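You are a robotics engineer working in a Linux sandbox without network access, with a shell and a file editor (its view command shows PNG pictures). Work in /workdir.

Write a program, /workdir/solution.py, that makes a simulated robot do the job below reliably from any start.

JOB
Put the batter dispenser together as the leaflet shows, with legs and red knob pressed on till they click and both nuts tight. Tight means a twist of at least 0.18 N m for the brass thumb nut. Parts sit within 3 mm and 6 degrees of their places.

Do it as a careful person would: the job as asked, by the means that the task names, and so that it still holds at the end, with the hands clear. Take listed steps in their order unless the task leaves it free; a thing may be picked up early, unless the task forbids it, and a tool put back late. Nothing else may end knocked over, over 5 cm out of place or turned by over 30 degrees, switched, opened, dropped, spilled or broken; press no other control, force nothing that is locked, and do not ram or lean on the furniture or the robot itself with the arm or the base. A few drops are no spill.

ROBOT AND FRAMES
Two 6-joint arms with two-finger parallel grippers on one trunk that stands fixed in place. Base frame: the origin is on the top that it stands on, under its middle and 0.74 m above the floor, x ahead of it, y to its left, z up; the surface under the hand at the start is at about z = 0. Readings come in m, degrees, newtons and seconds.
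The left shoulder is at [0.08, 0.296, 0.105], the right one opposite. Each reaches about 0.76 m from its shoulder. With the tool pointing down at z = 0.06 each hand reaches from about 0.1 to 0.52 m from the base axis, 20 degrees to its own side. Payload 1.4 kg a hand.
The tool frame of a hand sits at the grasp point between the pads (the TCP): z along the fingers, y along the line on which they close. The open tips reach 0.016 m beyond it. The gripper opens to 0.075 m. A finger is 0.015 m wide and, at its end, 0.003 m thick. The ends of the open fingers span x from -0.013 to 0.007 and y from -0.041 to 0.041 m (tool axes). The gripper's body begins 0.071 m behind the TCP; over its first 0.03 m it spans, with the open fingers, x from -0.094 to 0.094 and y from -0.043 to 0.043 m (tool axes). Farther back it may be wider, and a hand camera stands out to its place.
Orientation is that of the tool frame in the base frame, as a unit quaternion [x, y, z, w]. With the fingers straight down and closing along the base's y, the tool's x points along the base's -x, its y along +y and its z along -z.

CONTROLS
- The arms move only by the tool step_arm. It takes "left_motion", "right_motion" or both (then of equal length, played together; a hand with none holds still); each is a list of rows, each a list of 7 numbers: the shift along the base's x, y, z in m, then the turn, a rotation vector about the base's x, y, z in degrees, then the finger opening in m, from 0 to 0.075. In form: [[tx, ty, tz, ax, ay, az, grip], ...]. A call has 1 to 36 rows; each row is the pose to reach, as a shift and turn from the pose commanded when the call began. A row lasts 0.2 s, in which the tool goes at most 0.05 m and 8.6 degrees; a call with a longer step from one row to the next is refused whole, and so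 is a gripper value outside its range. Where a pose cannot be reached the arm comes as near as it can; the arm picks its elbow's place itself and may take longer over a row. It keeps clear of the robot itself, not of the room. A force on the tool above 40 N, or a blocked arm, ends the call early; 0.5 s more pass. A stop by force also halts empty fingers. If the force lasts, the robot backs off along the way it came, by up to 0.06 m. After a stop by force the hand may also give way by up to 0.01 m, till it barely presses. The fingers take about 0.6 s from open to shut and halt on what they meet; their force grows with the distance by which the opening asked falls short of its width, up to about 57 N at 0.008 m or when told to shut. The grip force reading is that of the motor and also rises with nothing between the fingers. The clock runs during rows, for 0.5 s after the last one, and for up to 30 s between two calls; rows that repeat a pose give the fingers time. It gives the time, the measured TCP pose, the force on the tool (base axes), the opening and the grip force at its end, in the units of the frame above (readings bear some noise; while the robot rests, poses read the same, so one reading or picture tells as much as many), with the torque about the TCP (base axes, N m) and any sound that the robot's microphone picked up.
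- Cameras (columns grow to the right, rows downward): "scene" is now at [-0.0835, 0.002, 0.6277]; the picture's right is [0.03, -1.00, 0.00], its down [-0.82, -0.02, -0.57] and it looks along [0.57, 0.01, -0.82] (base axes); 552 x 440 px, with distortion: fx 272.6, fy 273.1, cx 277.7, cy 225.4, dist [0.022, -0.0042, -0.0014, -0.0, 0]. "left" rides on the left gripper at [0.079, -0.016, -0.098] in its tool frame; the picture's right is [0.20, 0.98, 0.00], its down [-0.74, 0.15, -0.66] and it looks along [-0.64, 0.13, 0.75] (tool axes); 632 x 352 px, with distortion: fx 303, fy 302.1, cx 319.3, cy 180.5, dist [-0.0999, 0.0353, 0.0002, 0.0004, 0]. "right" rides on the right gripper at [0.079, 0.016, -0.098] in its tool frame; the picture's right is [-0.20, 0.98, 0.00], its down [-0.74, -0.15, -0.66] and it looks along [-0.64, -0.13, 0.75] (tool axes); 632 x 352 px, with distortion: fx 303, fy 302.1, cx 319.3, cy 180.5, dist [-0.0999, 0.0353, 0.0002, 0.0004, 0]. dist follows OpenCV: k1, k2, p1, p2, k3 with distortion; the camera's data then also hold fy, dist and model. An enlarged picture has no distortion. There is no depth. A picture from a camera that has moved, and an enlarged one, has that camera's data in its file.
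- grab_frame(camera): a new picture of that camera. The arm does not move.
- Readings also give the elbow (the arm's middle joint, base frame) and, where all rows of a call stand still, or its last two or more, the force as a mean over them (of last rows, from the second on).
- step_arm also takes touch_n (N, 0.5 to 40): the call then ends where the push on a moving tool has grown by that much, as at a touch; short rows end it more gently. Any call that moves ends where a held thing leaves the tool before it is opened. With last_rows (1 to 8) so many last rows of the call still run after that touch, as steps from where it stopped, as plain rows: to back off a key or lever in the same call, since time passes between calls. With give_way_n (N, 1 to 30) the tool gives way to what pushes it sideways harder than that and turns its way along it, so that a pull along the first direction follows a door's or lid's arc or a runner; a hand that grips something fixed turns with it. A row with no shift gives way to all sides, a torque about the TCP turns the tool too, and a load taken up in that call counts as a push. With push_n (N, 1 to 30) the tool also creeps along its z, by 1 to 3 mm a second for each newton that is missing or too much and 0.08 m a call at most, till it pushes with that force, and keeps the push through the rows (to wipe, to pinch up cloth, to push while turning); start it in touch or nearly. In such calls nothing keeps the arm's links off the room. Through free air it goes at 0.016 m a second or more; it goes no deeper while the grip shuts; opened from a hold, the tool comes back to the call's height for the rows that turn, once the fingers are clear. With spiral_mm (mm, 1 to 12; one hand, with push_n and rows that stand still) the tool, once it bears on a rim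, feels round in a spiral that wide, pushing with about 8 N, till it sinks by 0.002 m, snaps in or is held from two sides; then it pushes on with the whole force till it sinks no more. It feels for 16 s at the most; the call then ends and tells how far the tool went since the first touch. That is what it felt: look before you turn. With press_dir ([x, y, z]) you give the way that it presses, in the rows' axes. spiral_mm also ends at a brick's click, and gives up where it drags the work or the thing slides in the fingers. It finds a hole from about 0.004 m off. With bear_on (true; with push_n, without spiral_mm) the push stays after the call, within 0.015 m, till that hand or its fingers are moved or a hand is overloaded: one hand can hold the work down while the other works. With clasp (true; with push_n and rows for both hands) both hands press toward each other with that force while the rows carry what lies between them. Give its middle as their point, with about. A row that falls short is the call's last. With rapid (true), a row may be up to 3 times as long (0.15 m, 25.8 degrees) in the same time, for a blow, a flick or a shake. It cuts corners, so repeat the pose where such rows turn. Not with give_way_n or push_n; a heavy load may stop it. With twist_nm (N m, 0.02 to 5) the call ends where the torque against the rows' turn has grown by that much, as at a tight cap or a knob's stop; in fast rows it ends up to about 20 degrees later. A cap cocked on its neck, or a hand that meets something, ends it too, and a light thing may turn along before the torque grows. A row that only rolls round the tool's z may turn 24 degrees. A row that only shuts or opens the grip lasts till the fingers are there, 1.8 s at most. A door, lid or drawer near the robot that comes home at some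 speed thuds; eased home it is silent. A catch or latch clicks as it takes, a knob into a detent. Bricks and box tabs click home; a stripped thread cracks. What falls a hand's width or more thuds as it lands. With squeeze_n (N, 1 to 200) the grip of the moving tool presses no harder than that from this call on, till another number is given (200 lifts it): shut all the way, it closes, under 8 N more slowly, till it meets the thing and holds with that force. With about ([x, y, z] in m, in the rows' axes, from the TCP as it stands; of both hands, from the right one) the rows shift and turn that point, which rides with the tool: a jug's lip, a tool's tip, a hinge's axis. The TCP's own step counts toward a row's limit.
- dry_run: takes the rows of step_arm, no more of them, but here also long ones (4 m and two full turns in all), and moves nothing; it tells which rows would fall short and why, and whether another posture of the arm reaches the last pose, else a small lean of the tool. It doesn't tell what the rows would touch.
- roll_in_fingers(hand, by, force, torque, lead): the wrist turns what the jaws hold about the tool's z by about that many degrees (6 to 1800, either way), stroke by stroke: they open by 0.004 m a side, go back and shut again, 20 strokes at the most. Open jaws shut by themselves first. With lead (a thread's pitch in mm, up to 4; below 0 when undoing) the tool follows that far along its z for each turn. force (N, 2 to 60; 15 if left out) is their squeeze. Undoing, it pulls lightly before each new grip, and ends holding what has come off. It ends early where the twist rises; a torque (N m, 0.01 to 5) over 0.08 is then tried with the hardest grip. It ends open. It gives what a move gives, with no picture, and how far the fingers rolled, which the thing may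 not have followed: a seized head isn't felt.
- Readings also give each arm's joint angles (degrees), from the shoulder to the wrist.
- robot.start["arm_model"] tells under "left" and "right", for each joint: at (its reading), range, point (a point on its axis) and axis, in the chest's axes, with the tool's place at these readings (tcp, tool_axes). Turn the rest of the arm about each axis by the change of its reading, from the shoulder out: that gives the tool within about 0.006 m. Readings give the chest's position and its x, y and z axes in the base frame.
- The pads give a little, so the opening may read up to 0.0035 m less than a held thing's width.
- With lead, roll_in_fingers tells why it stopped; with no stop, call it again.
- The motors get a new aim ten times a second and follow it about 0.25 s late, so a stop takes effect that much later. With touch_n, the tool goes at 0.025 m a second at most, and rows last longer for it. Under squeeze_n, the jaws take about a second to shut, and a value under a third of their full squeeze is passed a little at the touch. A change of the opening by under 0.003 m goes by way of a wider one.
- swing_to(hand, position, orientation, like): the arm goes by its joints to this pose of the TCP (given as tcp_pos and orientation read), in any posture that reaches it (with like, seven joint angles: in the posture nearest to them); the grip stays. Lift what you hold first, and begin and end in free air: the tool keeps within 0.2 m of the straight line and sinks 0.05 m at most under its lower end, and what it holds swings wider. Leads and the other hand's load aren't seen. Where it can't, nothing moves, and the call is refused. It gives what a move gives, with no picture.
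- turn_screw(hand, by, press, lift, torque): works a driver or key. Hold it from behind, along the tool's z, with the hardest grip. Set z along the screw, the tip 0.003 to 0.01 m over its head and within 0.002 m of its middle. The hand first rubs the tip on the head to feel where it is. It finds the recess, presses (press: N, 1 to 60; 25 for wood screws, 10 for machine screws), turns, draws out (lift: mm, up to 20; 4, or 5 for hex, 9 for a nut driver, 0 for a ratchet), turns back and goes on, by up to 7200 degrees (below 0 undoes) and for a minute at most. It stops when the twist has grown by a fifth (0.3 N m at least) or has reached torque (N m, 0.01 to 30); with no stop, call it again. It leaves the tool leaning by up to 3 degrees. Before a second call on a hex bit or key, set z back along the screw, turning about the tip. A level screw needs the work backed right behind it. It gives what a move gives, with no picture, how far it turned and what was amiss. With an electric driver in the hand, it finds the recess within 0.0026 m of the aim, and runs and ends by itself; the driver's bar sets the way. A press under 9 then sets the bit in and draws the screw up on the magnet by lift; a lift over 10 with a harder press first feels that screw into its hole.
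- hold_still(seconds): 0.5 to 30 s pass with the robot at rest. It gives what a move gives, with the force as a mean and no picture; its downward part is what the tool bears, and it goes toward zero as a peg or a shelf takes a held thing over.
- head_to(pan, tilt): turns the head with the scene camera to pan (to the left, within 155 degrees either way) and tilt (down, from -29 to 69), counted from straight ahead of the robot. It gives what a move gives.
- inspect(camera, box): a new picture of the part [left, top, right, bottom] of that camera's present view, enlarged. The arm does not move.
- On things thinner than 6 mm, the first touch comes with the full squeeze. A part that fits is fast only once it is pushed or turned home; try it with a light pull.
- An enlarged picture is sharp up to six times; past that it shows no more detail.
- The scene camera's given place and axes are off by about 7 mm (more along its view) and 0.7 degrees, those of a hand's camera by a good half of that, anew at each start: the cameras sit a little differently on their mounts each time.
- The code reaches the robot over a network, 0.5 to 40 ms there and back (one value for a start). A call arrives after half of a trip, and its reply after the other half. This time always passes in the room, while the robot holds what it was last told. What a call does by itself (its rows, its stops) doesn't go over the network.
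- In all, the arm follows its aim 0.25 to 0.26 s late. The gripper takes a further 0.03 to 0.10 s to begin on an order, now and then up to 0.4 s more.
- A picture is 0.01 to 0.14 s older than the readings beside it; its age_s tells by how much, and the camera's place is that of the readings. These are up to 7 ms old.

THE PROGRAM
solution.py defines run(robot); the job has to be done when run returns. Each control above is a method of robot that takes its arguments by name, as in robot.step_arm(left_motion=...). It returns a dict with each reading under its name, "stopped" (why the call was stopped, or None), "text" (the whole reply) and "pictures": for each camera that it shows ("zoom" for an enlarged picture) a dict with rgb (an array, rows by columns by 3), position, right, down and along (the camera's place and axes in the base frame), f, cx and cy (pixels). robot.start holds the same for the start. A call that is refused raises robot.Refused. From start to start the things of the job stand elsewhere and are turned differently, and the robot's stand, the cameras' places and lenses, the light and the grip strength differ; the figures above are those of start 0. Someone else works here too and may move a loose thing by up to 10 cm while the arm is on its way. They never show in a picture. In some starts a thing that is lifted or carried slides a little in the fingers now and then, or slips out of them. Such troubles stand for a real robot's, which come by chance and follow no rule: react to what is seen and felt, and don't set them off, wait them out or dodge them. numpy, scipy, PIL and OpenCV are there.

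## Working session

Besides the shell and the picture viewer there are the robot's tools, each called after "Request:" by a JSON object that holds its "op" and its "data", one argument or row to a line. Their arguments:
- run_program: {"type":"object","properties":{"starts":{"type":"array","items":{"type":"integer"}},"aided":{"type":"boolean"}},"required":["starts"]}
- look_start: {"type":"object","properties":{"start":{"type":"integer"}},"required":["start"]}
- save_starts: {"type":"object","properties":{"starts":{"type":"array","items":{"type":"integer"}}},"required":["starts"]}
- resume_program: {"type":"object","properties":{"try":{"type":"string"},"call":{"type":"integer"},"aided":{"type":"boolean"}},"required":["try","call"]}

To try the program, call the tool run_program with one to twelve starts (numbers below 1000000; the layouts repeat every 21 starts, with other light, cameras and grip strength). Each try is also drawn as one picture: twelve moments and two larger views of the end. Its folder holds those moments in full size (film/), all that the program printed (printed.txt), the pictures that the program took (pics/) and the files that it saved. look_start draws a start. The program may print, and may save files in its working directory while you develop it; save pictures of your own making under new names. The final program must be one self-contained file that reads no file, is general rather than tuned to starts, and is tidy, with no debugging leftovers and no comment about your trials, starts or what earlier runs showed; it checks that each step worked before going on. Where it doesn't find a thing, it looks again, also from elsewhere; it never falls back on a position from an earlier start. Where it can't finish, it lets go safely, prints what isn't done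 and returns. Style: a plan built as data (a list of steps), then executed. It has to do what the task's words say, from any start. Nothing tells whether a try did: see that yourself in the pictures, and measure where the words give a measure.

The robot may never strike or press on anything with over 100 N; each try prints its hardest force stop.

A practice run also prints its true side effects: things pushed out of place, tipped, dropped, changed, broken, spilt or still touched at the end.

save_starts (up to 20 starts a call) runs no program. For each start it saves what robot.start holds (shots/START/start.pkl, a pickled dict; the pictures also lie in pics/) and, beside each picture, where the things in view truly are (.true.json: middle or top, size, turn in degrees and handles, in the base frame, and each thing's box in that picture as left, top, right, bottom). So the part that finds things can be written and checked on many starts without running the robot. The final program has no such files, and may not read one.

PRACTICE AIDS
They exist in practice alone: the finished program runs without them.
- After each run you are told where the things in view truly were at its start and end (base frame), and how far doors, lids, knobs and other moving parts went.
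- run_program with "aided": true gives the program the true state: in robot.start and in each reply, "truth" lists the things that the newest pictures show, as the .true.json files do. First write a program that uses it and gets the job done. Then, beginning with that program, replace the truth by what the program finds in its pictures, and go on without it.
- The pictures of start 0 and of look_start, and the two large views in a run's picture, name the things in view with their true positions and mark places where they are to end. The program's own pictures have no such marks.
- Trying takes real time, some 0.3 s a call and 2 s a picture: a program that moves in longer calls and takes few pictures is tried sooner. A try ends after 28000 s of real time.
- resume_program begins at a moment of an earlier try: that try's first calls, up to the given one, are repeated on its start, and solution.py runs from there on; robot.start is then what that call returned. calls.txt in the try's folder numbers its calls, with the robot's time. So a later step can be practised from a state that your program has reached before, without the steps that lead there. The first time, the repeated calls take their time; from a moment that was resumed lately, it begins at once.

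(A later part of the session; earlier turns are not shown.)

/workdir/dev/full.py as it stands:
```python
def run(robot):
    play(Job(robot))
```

View /workdir/runs/028_start16/film.png

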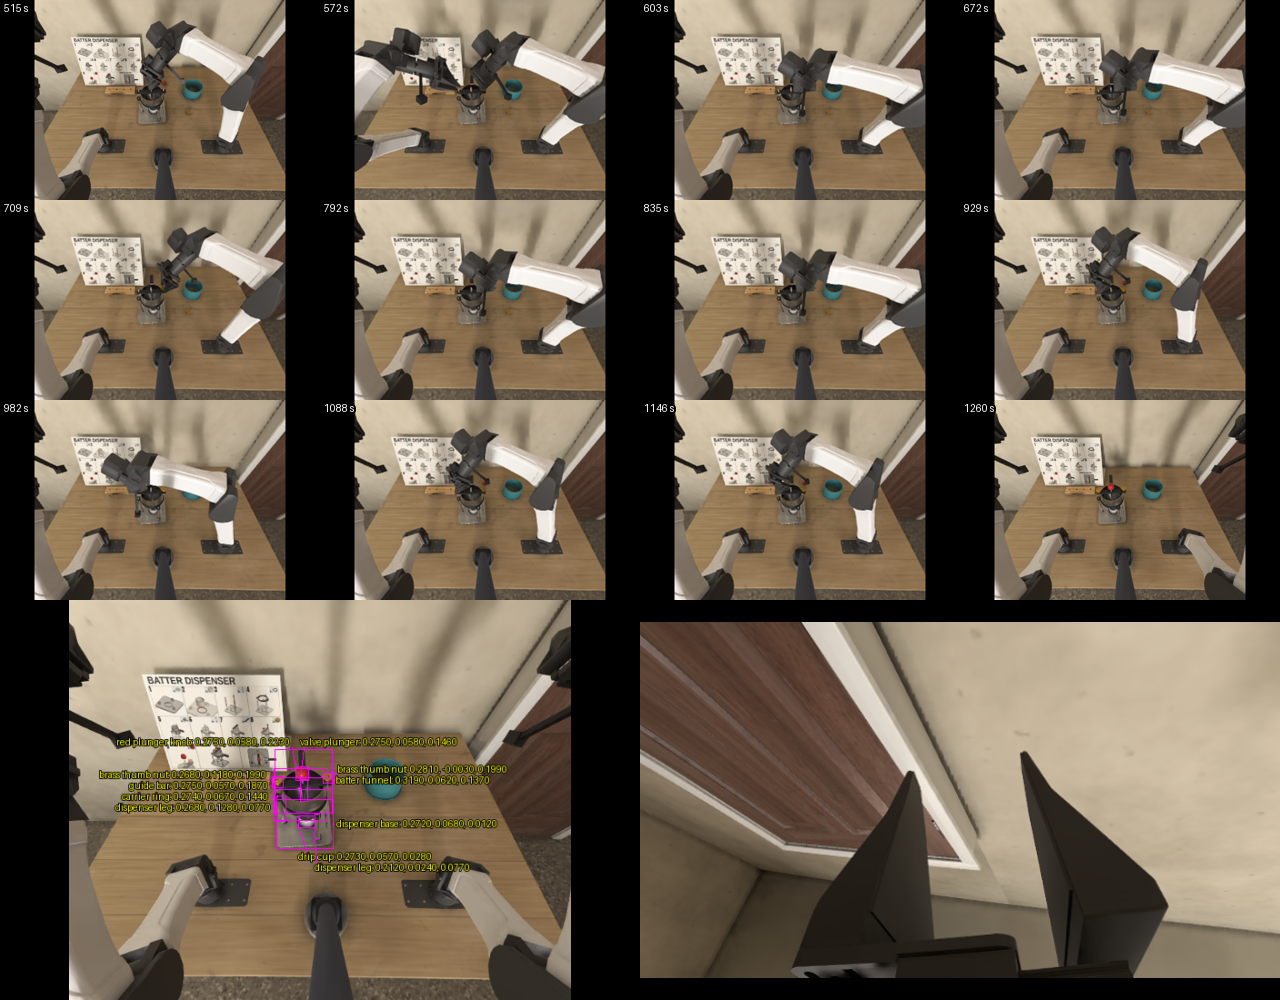

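```bash
cd /workdir && wc -l src/*.py dev/hook.py dev/full.py build.py && cat build.py && cat src/10_geometry.py src/20_shapes.py
```

```text
  182 src/10_geometry.py
  245 src/20_shapes.py
  185 src/30_vision.py
  212 src/40_robot.py
  172 src/50_table.py
   81 src/60_grasps.py
  190 src/70_survey.py
   86 src/75_calibrate.py
   79 src/78_measure.py
  210 src/80_skills.py
  260 src/90_plan.py
   92 dev/hook.py
    2 dev/full.py
    7 build.py
 2003 total
import glob,sys
core=''.join(open(f).read() for f in sorted(glob.glob('/workdir/src/*.py'))).rstrip()+'\n'
open('/workdir/dev/core.py','w').write(core)
if sys.argv[1:]==['final']: open('/workdir/solution.py','w').write(core)
elif len(sys.argv)>1:
    head="import sys; sys.path.insert(0,'/workdir/dev')\nimport core\nfrom core import *\n"
    open('/workdir/solution.py','w').write(head+''.join('\n\n'+open('/workdir/dev/'+a+'.py').read() for a in sys.argv[1:]))
"""Puts the batter dispenser together as its leaflet shows.

Parts are found with the scene camera and measured by fitting the edges of their shapes to the
pictures. Each arm learns its own pose error from views of the dispenser's base. Every move is
checked against a model of the table, and every step is checked by sight before the next begins.
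Lengths are in metres and angles in degrees; only the shapes are written in millimetres.
"""
import copy
from collections import namedtuple
from contextlib import contextmanager, nullcontext
from functools import lru_cache
from itertools import product

import cv2
import numpy as np
from scipy.linalg import block_diag
from scipy.sparse.csgraph import dijkstra
from scipy.spatial import ConvexHull
from scipy.spatial.transform import Rotation

MM = 1e-3
UP = np.array([0.0, 0.0, 1.0])
norm = np.linalg.norm


class Setback(Exception):
    """A step did not work out; it may be tried again."""


# ---------------------------------------------------------------- geometry

def rx(a):
    c, s = np.cos(np.radians(a)), np.sin(np.radians(a))
    return np.array([[1, 0, 0], [0, c, -s], [0, s, c]])


def ry(a):
    c, s = np.cos(np.radians(a)), np.sin(np.radians(a))
    return np.array([[c, 0, s], [0, 1, 0], [-s, 0, c]])


def rz(a):
    c, s = np.cos(np.radians(a)), np.sin(np.radians(a))
    return np.array([[c, -s, 0], [s, c, 0], [0, 0, 1]])


def pose(p=(0, 0, 0), R=np.eye(3)):
    T = np.eye(4)
    T[:3, :3], T[:3, 3] = R, p
    return T


def inv(T):
    return pose(-T[:3, :3].T @ T[:3, 3], T[:3, :3].T)


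def apply(T, points):
    return np.asarray(points) @ T[:3, :3].T + T[:3, 3]


def unit(v):
    v = np.asarray(v, float)
    return v / (norm(v, axis=-1, keepdims=True) + 1e-12)


def wrap(a):
    return (a + 180) % 360 - 180


def heading(v):
    return np.degrees(np.arctan2(v[1], v[0]))


def lean(T):
    return np.degrees(np.arccos(np.clip(T[2, 2], -1, 1)))


def raised(T, height):
    return pose(UP * height) @ T


def twist(x):
    """Pose from a shift and a rotation vector in radians."""
    return pose(x[:3], Rotation.from_rotvec(x[3:]).as_matrix())


def untwist(T):
    return np.r_[T[:3, 3], Rotation.from_matrix(T[:3, :3]).as_rotvec()]


def between(A, B):
    """Shift and turn, along the base's axes, that lead from pose A to pose B."""
    turn = Rotation.from_matrix(B[:3, :3] @ A[:3, :3].T).as_rotvec(degrees=True)
    return np.r_[B[:3, 3] - A[:3, 3], turn]


def shifted(A, d):
    return pose(A[:3, 3] + d[:3], Rotation.from_rotvec(d[3:], degrees=True).as_matrix() @ A[:3, :3])


def line(A, B, step=0.02, turn=6.0):
    d = between(A, B)
    n = int(max(norm(d[:3]) / step, norm(d[3:]) / turn)) + 1
    return [shifted(A, d * k / n) for k in range(1, n + 1)]


def about(point, R):
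    """Rotation R about a point."""
    return pose(point - R @ point, R)


def align(a, b):
    """Smallest rotation that takes direction a to direction b."""
    axis = np.cross(unit(a), unit(b))
    return Rotation.from_rotvec(unit(axis) * np.arctan2(norm(axis), unit(a) @ unit(b))).as_matrix()


def adjoint(T):
    """Carries a small twist from frame T into the frame that T is given in."""
    R = T[:3, :3]
    return np.block([[R, np.cross(T[:3, 3], R.T).T], [np.zeros((3, 3)), R]])


def doubt(mm, degrees, pivot=(0, 0, 0)):
    """Covariance of a pose that may be off by a shift and by a turn about a pivot."""
    A = adjoint(pose(pivot))
    return A @ np.diag(np.r_[np.ones(3) * mm * MM, np.radians(np.ones(3) * degrees)] ** 2) @ A.T


# ---------------------------------------------------------------- kinematics
# Joints: swivel, shoulder, elbow, wrist pitch, wrist yaw, roll; side is 1 for left, -1 for right.

JOINT_LOW = np.array([-135, -70, 25, -88, -88, -118])
JOINT_HIGH = np.array([135, 110, 172, 88, 88, 118])
WRIST_TO_TCP = np.array([0.044, 0, 0.1663])


def shoulder(side):
    return np.array([0.06, 0.3 * side, 0.105])


def chain(side, q):
    """Frames of the upper arm, forearm, wrist and tool."""
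    upper = pose(shoulder(side), rz(q[0])) @ pose([0.02, 0, 0], ry(q[1]))
    fore = upper @ pose([0, 0, 0.264], ry(q[2]))
    wrist = fore @ pose([-0.06, 0, 0.245], ry(q[3]))
    R = rx(q[4]) @ rz(q[5])
    return upper, fore, wrist, wrist @ pose(R @ WRIST_TO_TCP + [0, 0, 0.074], R)


def joints(side, T):
    """Joint angles for a tool pose; NaN where it is out of reach."""
    w = T[:3, 3] - T[:3, :3] @ WRIST_TO_TCP - shoulder(side)
    swivel = heading(w)
    M = rz(-swivel) @ T[:3, :3]
    pitch = np.arctan2(M[0, 2], M[2, 2]) % (2 * np.pi)
    r, z = np.hypot(w[0], w[1]) - 0.02 - 0.074 * np.sin(pitch), w[2] - 0.074 * np.cos(pitch)
    fore = np.hypot(0.06, 0.245)
    c = (r * r + z * z - 0.264 ** 2 - fore ** 2) / (2 * 0.264 * fore)
    if abs(c) > 1:
        return np.full(6, np.nan)
    bend = np.arccos(c)
    a = np.arctan2(r, z) - np.arctan2(fore * np.sin(bend), 0.264 + fore * c)
    b = bend + np.arctan2(0.06, 0.245)
    rest = [a, b, pitch - a - b, -np.arcsin(np.clip(M[1, 2], -1, 1)), np.arctan2(M[1, 0], M[1, 1])]
    return np.r_[swivel, np.degrees(rest)]


def slack(q):
    """Degrees left to the nearest joint limit; a wrist near the swivel axis counts as one."""
    if np.isnan(q[0]):
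        return -99.0
    a, b, c = np.radians(np.cumsum(q[1:4]))
    out = 0.02 + 0.264 * np.sin(a) + 0.245 * np.sin(b) - 0.06 * np.cos(b) + 0.074 * np.sin(c)
    return min((q - JOINT_LOW).min(), (JOINT_HIGH - q).min(), (out - 0.04) * 250)


def tool_pose(point, azimuth, tilt, pad=(0, 0, 0)):
    """Tool tilted from straight down toward an azimuth, jaws level, with its spot `pad` at `point`."""
    return pose(point, rz(azimuth) @ ry(180 - tilt)) @ pose(-np.asarray(pad, float))


# ---------------------------------------------------------------- solids

Edges = namedtuple("Edges", "point along outward weight dark")


def joined(pieces):
    return Edges(*map(np.concatenate, zip(*pieces)))


class Solid:
    """A body with edges to look for (unless its weight is 0), that hides things and takes up room."""

    def __init__(self, frame, centre, radius, dark=False, weight=1.0, crease=0.6):
        self.frame, self.centre, self.radius = frame, centre, radius
        self.dark, self.weight, self.crease = dark, weight, crease

    def moved(self, T):
        other = copy.copy(self)
        other.frame, other.centre = T @ self.frame, apply(T, self.centre)
        return other

    def edges(self, eye, step):
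        e = joined(self.own_edges(apply(inv(self.frame), eye), step))
        R = self.frame[:3, :3].T
        return apply(self.frame, e.point), e.along @ R, e.outward @ R, e.weight * self.weight, e.dark * self.dark

    def hides(self, points, eye):
        ray = unit(points - eye)
        near = norm(np.cross(self.centre - eye, ray), axis=1) < self.radius
        if near.any():
            back = inv(self.frame)
            near[near] = self.own_hides(apply(back, points[near]), apply(back, eye))
        return near

    def distance(self, points):
        return self.own_distance(apply(inv(self.frame), points))


class Turned(Solid):
    """Solid of revolution; its profile of (r, z) runs out along the bottom, up, and in along the top.
    All edges but its upright sides count `ends` times."""

    def __init__(self, profile, at=(0, 0), ends=1, **looks):
        self.p, self.ends = np.array(profile, float) * MM, ends
        self.d = np.roll(self.p, -1, 0) - self.p
        self.n = unit(np.c_[self.d[:, 1], -self.d[:, 0]])
        middle = (self.p[:, 1].min() + self.p[:, 1].max()) / 2
        frame = pose([at[0] * MM, at[1] * MM, 0])
        super().__init__(frame, frame[:3, 3] + UP * middle, norm(self.p - [0, middle], axis=1).max(), **looks)

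    def own_edges(self, eye, step):
        for i, (r, z) in enumerate(self.p):
            a, b = self.n[i - 1], self.n[i]
            if r > 0:
                t = np.linspace(0, 2 * np.pi, max(16, int(2 * np.pi * r / step)), endpoint=False)
                u = np.c_[np.cos(t), np.sin(t), 0 * t]
                P, before, after = u * r + UP * z, u * a[0] + UP * a[1], u * b[0] + UP * b[1]
                faces = ((eye - P) * before).sum(1) > 0, ((eye - P) * after).sum(1) > 0
                convex, rim = a[0] * b[1] > a[1] * b[0], faces[0] != faces[1]
                crease = (a @ b < 0.8) * self.crease * (1 if convex else 0.5)
                weight = np.where(rim, convex, faces[0] * crease) * min(1, 2 * np.pi * r / step / len(t))
                yield P, np.cross(UP, u), unit(before + after), weight * self.ends, rim
            if b[0] > 0.05 and r + self.d[i, 0] / 2 > 0:
                c = (b[0] * r - b[1] * (eye[2] - z)) / (b[0] * np.hypot(eye[0], eye[1]) + 1e-12)
                n = int(norm(self.d[i]) / step) + 1
                k, one = (np.arange(n)[:, None] + 0.5) / n, np.ones((n, 1))
                for t in np.arctan2(eye[1], eye[0]) + np.array([1, -1]) * np.arccos(c) if abs(c) < 1 else ():
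                    u = np.array([np.cos(t), np.sin(t), 0])
                    d = u * self.d[i, 0] + UP * self.d[i, 1]
                    weight = one[:, 0] * (self.ends if self.d[i, 0] else 1)
                    yield u * r + UP * z + k * d, one * unit(d), one * (u * b[0] + UP * b[1]), weight, one[:, 0]

    def own_hides(self, P, eye):
        d, hit = eye - P, np.zeros(len(P), bool)
        with np.errstate(all="ignore"):
            for (r0, z0), (dr, dz) in zip(self.p, self.d):
                if dz == 0:
                    t = (z0 - P[:, 2]) / d[:, 2]
                    r = norm(P[:, :2] + t[:, None] * d[:, :2], axis=1)
                    hit |= (t > 0) & (t < 1) & (abs(r - r0 - dr / 2) < abs(dr) / 2)
                elif r0 + dr / 2 > 0:
                    m, n = r0 + dr / dz * (P[:, 2] - z0), dr / dz * d[:, 2]
                    a, b = (d[:, :2] ** 2).sum(1) - n * n, (P[:, :2] * d[:, :2]).sum(1) - m * n
                    root = np.sqrt(b * b - a * ((P[:, :2] ** 2).sum(1) - m * m))
                    for t in ((root - b) / a, (-root - b) / a):
                        hit |= (t > 0) & (t < 1) & (abs(P[:, 2] + t * d[:, 2] - z0 - dz / 2) < abs(dz) / 2)
        return hit

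    def own_distance(self, P):
        w = np.c_[np.hypot(P[:, 0], P[:, 1]), P[:, 2]][:, None] - self.p
        t = np.clip((w * self.d).sum(2) / (self.d ** 2).sum(1), 0, 1)
        crossed = ((w[..., 1] < 0) != (w[..., 1] < self.d[:, 1])) & ((w * self.n).sum(2) * self.d[:, 1] < 0)
        return norm(w - t[..., None] * self.d, axis=2).min(1) * np.where(crossed.sum(1) % 2, -1, 1)


class Hull(Solid):
    """Convex solid round the given corners."""

    def __init__(self, corners, **looks):
        V = np.array(corners, float) * MM
        hull = ConvexHull(V)
        N = hull.equations[:, :3]
        self.planes = np.unique(hull.equations.round(6), axis=0)
        self.lines = [(*V[np.delete(hull.simplices[i], k)], N[i], N[j]) for i in range(len(N))
                      for k, j in enumerate(hull.neighbors[i]) if j > i and N[i] @ N[j] < 0.9999]
        super().__init__(pose(), V.mean(0), norm(V - V.mean(0), axis=1).max(), **looks)

    def own_edges(self, eye, step):
        A, B, a, b = map(np.array, zip(*self.lines))
        faces = ((eye - A) * a).sum(1) > 0, ((eye - A) * b).sum(1) > 0
        rim = faces[0] != faces[1]
        weight = np.where(rim, 1, faces[0] * ((a * b).sum(1) < 0.8) * self.crease)
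        n = (norm(B - A, axis=1) / step).astype(int) + 1
        i = np.repeat(np.arange(len(n)), n)
        k = (np.arange(len(i)) - (np.cumsum(n) - n)[i] + 0.5) / n[i]
        yield A[i] + k[:, None] * (B - A)[i], unit(B - A)[i], unit(a + b)[i], weight[i], rim[i]

    def own_hides(self, P, eye):
        d = (eye - P) @ self.planes[:, :3].T
        d[abs(d) < 1e-12] = 1e-12
        t = -(P @ self.planes[:, :3].T + self.planes[:, 3]) / d
        return np.where(d < 0, t, 0).max(1).clip(0) < np.where(d > 0, t, 1).min(1).clip(None, 1)

    def own_distance(self, P):
        return (P @ self.planes[:, :3].T + self.planes[:, 3]).max(1)


class Balls(Solid):
    """A rough body made of balls, given as rows of x, y, z and radius in metres."""

    def __init__(self, rows):
        self.at, self.r = rows[:, :3], rows[:, 3]
        centre = self.at.mean(0)
        super().__init__(pose(), centre, (norm(self.at - centre, axis=1) + self.r).max(), weight=0)

    def own_hides(self, P, eye):
        c = self.at - eye
        t = np.clip(unit(P - eye) @ c.T, 0, norm(P - eye, axis=1)[:, None])
        return ((c * c).sum(1) - 2 * t * (unit(P - eye) @ c.T) + t * t < self.r ** 2).any(1)

    def own_distance(self, P):
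        squares = (P * P).sum(1)[:, None] - 2 * P @ self.at.T + (self.at ** 2).sum(1)
        return (np.sqrt(squares.clip(0)) - self.r).min(1)


def box(xs, ys, zs, **looks):
    return Hull([(x, y, z) for x in xs for y in ys for z in zs], **looks)


def tube(inner, outer, low, high, **more):
    return Turned([(inner, low), (outer, low), (outer, high), (inner, high)], **more)


def bore(radius, z, **more):
    """The mouth of a hole in a level face."""
    return tube(radius, radius + 0.01, z - 0.01, z + 0.01, **more)


def moved(solids, T):
    return [s.moved(T) for s in solids]


# ---------------------------------------------------------------- the parts (millimetres, z up)

SOCKETS = [70 * rz(a)[:2, 0] for a in (90, 205, 335)]
STUDS = [(0, 61), (0, -61)]
BLOCK_HOLES = (-72, -24, 24, 72)
PLATE = [(70.5 * np.sign(rz(q + 45)[0, 0]) + 15.1 * rz(q + a)[0, 0],
          66.5 * np.sign(rz(q + 45)[1, 0]) + 15.1 * rz(q + a)[1, 0] + 10)
         for q in (0, 90, 180, 270) for a in range(0, 91, 15)]

SHAPES = {
    "base": [Hull([(x, y, z) for x, y in PLATE for z in (0.9, 9.7)]),
             tube(28.5, 31.3, 9.7, 14, dark=True, crease=0)]
    + [Turned([(4.1, 9.7), (10, 9.7), (10, 23.2), (9.3, 24), (5, 24), (4.1, 22.3)], at=s) for s in SOCKETS],
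    "cup": [Turned([(0, 0.6), (27, 0.6), (27, 35.4), (23.8, 35.4), (23.8, 3), (0, 3)])],
    "leg": [Turned([(0, 0), (2.3, 0), (3.9, 3.7), (3.9, 12), (5.9, 12), (5.9, 117.6), (3.9, 117.6),
                    (3.9, 126.3), (2.3, 130), (0, 130)], crease=0.2, ends=3)],
    "ring": [tube(53.2, 61.8, 0.6, 11.3, dark=True), box((62, 75.8), (-15.8, 15.8), (0.6, 11.5), dark=True)]
    + [tube(4.6, 10.2, 0.4, 11.7, at=s, dark=True) for s in SOCKETS]
    + [Hull([(x, s * y, z) for x in (62, 75.8)
             for y, z in ((10.2, 11.5), (15.8, 11.5), (15.8, 28), (13, 28), (10.2, 24.5))], dark=True)
       for s in (1, -1)],
    "funnel": [Turned([(7, 3), (10.5, 3), (10.5, 18), (51.6, 60), (51.6, 74), (59.2, 74), (59.2, 76), (51.6, 76),
                       (51.6, 115), (51.1, 115), (51.1, 61.2), (7, 18.5)], crease=0.4),
               box((51.6, 81.5), (-9.1, 9.1), (82, 93.6), weight=0.5),
               Hull([(x, s * y, z) for x in (81.5, 145.5) for s in (1, -1)
                     for y, z in ((7.2, 79.2), (9.3, 81.3), (9.3, 94.2), (7.2, 96.3))], dark=True, crease=0)]
    + [box((-9.8, 9.8), (np.sign(y) * 51.6, np.sign(y) * 71), (110.3, 115)) for _, y in STUDS]
    + [Turned([(0, 115), (2.85, 115), (2.85, 136.1), (1.9, 137), (0, 137)], at=s, weight=1.5) for s in STUDS],
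    "plunger": [Turned([(0, 0), (3, 0), (4.9, 4), (4.9, 18), (9.9, 18), (9.9, 28), (4.95, 33.3), (4.95, 137.6),
                        (3, 137.6), (3, 145.8), (1.3, 148), (0, 148)], crease=0.2, ends=3)],
    "bar": [box((-71, 71), (-9.8, 9.8), (0.1, 10.1), dark=True), bore(5.4, 10.1)]
    + [bore(3.5, 10.1, at=(y, 0)) for _, y in STUDS],
    "nut": [tube(3.2, 12.8, 0.2, 12.8)],
    "knob": [Turned([(0, 0), (8.6, 0), (12.7, 3), (14.8, 8), (15, 13), (14.8, 18), (12.9, 22), (8.2, 25), (0, 25)],
                    crease=0)],
    "block": [box((-100, 100), (-28, 28), (0, 22))],
    "rest": [Turned([(54, 0), (64, 0), (64, 3), (58, 3), (58, 74), (54, 74)])],
    "leaflet": [Hull([(x, y + d, z) for x in (-210, 210) for y, z in ((-96, 1), (52, 265)) for d in (0, 2)]),
                Hull([(x, y, z) for x in (-200, 200) for y, z in ((-85, 0), (96, 0), (58, 250))], weight=0)],
}


def fingers(opening):
    """Both fingers in the tool frame, each a slim tip on a thick root."""
    solids = []
    for side in (1, -1):
        tip, waist, root = ([(x, side * (opening / MM / 2 + y), z) for x, y, z in section] for section in (
            ((6.3, 0, 14.3), (-4.4, 0, 14.2), (6.8, 2.7, 15.2), (-3, 2.7, 14.2)),
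            ((6.5, 0, -12.8), (-27.3, 0, -12.8), (6.8, 7.7, -12.8), (-20, 6, -12.8)),
            ((6.9, 0, -58), (-65.6, 0, -58), (6.8, 26.6, -58), (-50, 20, -58))))
        solids += [Hull(tip + waist, dark=True, crease=0), Hull(waist + root, dark=True, crease=0)]
    return solids


PALM = box((-60, 8), (-45, 45), (-110, -63.5), weight=0)


def ball_row(first, last, count):
    return np.linspace(first, last, count) * MM


# Balls that fill the robot's links, each in the frame of its link; the finger's y counts from its pad.
FINGER_BALLS = np.vstack([ball_row((5, 1.6, 13.8, 1.8), (3, 3.8, -13, 4), 6),
                          ball_row((-3, 1.6, 13.4, 1.8), (-23, 3.3, -13, 3.5), 7),
                          ball_row((-4, 2.5, 2, 2.5), (-10, 3.5, -13, 3.5), 3),
                          ball_row((1, 6, -22, 6.5), (-5, 13, -54, 13), 4),
                          ball_row((-14, 5.5, -22, 5.5), (-29, 12, -54, 12), 4),
                          ball_row((-29, 5, -22, 5), (-54, 11, -54, 11), 4),
                          ball_row((-72, 11, -64, 13), (-84, 11, -68, 12), 2)])
HAND_BALLS = np.vstack([ball_row((-76, y, -84, 20), (-12, y, -84, 20), 4) for y in (-26, 0, 26)]
                       + [ball_row((-44, 0, -112, 31), (-44, 0, -170, 31), 3)])
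CAMERA_BALLS = np.vstack([ball_row((79, -16, -98, 13), (88, -18, -109, 14), 2),
                          ball_row((66, -14, -116, 10), (0, -5, -138, 10), 5)])
LINK_BALLS = (ball_row((0, 0, 60, 45), (0, 0, 264, 55), 5),
              ball_row((-55, 0, 40, 50), (-60, 0, 245, 42), 6),
              np.vstack([ball_row((0, 0, 30, 40), (-45, 0, 60, 36), 2), ball_row((-78, 0, 74, 44), (-78, 0, 74, 44), 1)]))
FEET = [tube(0, 50, 0, 60, at=(-5, 0), weight=0)] \
    + [tube(0, 48, 0, 140, at=(60, y), weight=0) for y in (300, -300)] \
    + [box((10, 92), (y - 102, y + 102), (0, 6), weight=0) for y in (300, -300)]
MAST = Hull([(x + dx, y, z) for x, z in ((0, 60), (-170, 620)) for dx in (-22, 22) for y in (-22, 22)], weight=0)
WALL = box((730, 800), (-1000, 1000), (0, 1000), weight=0)
```

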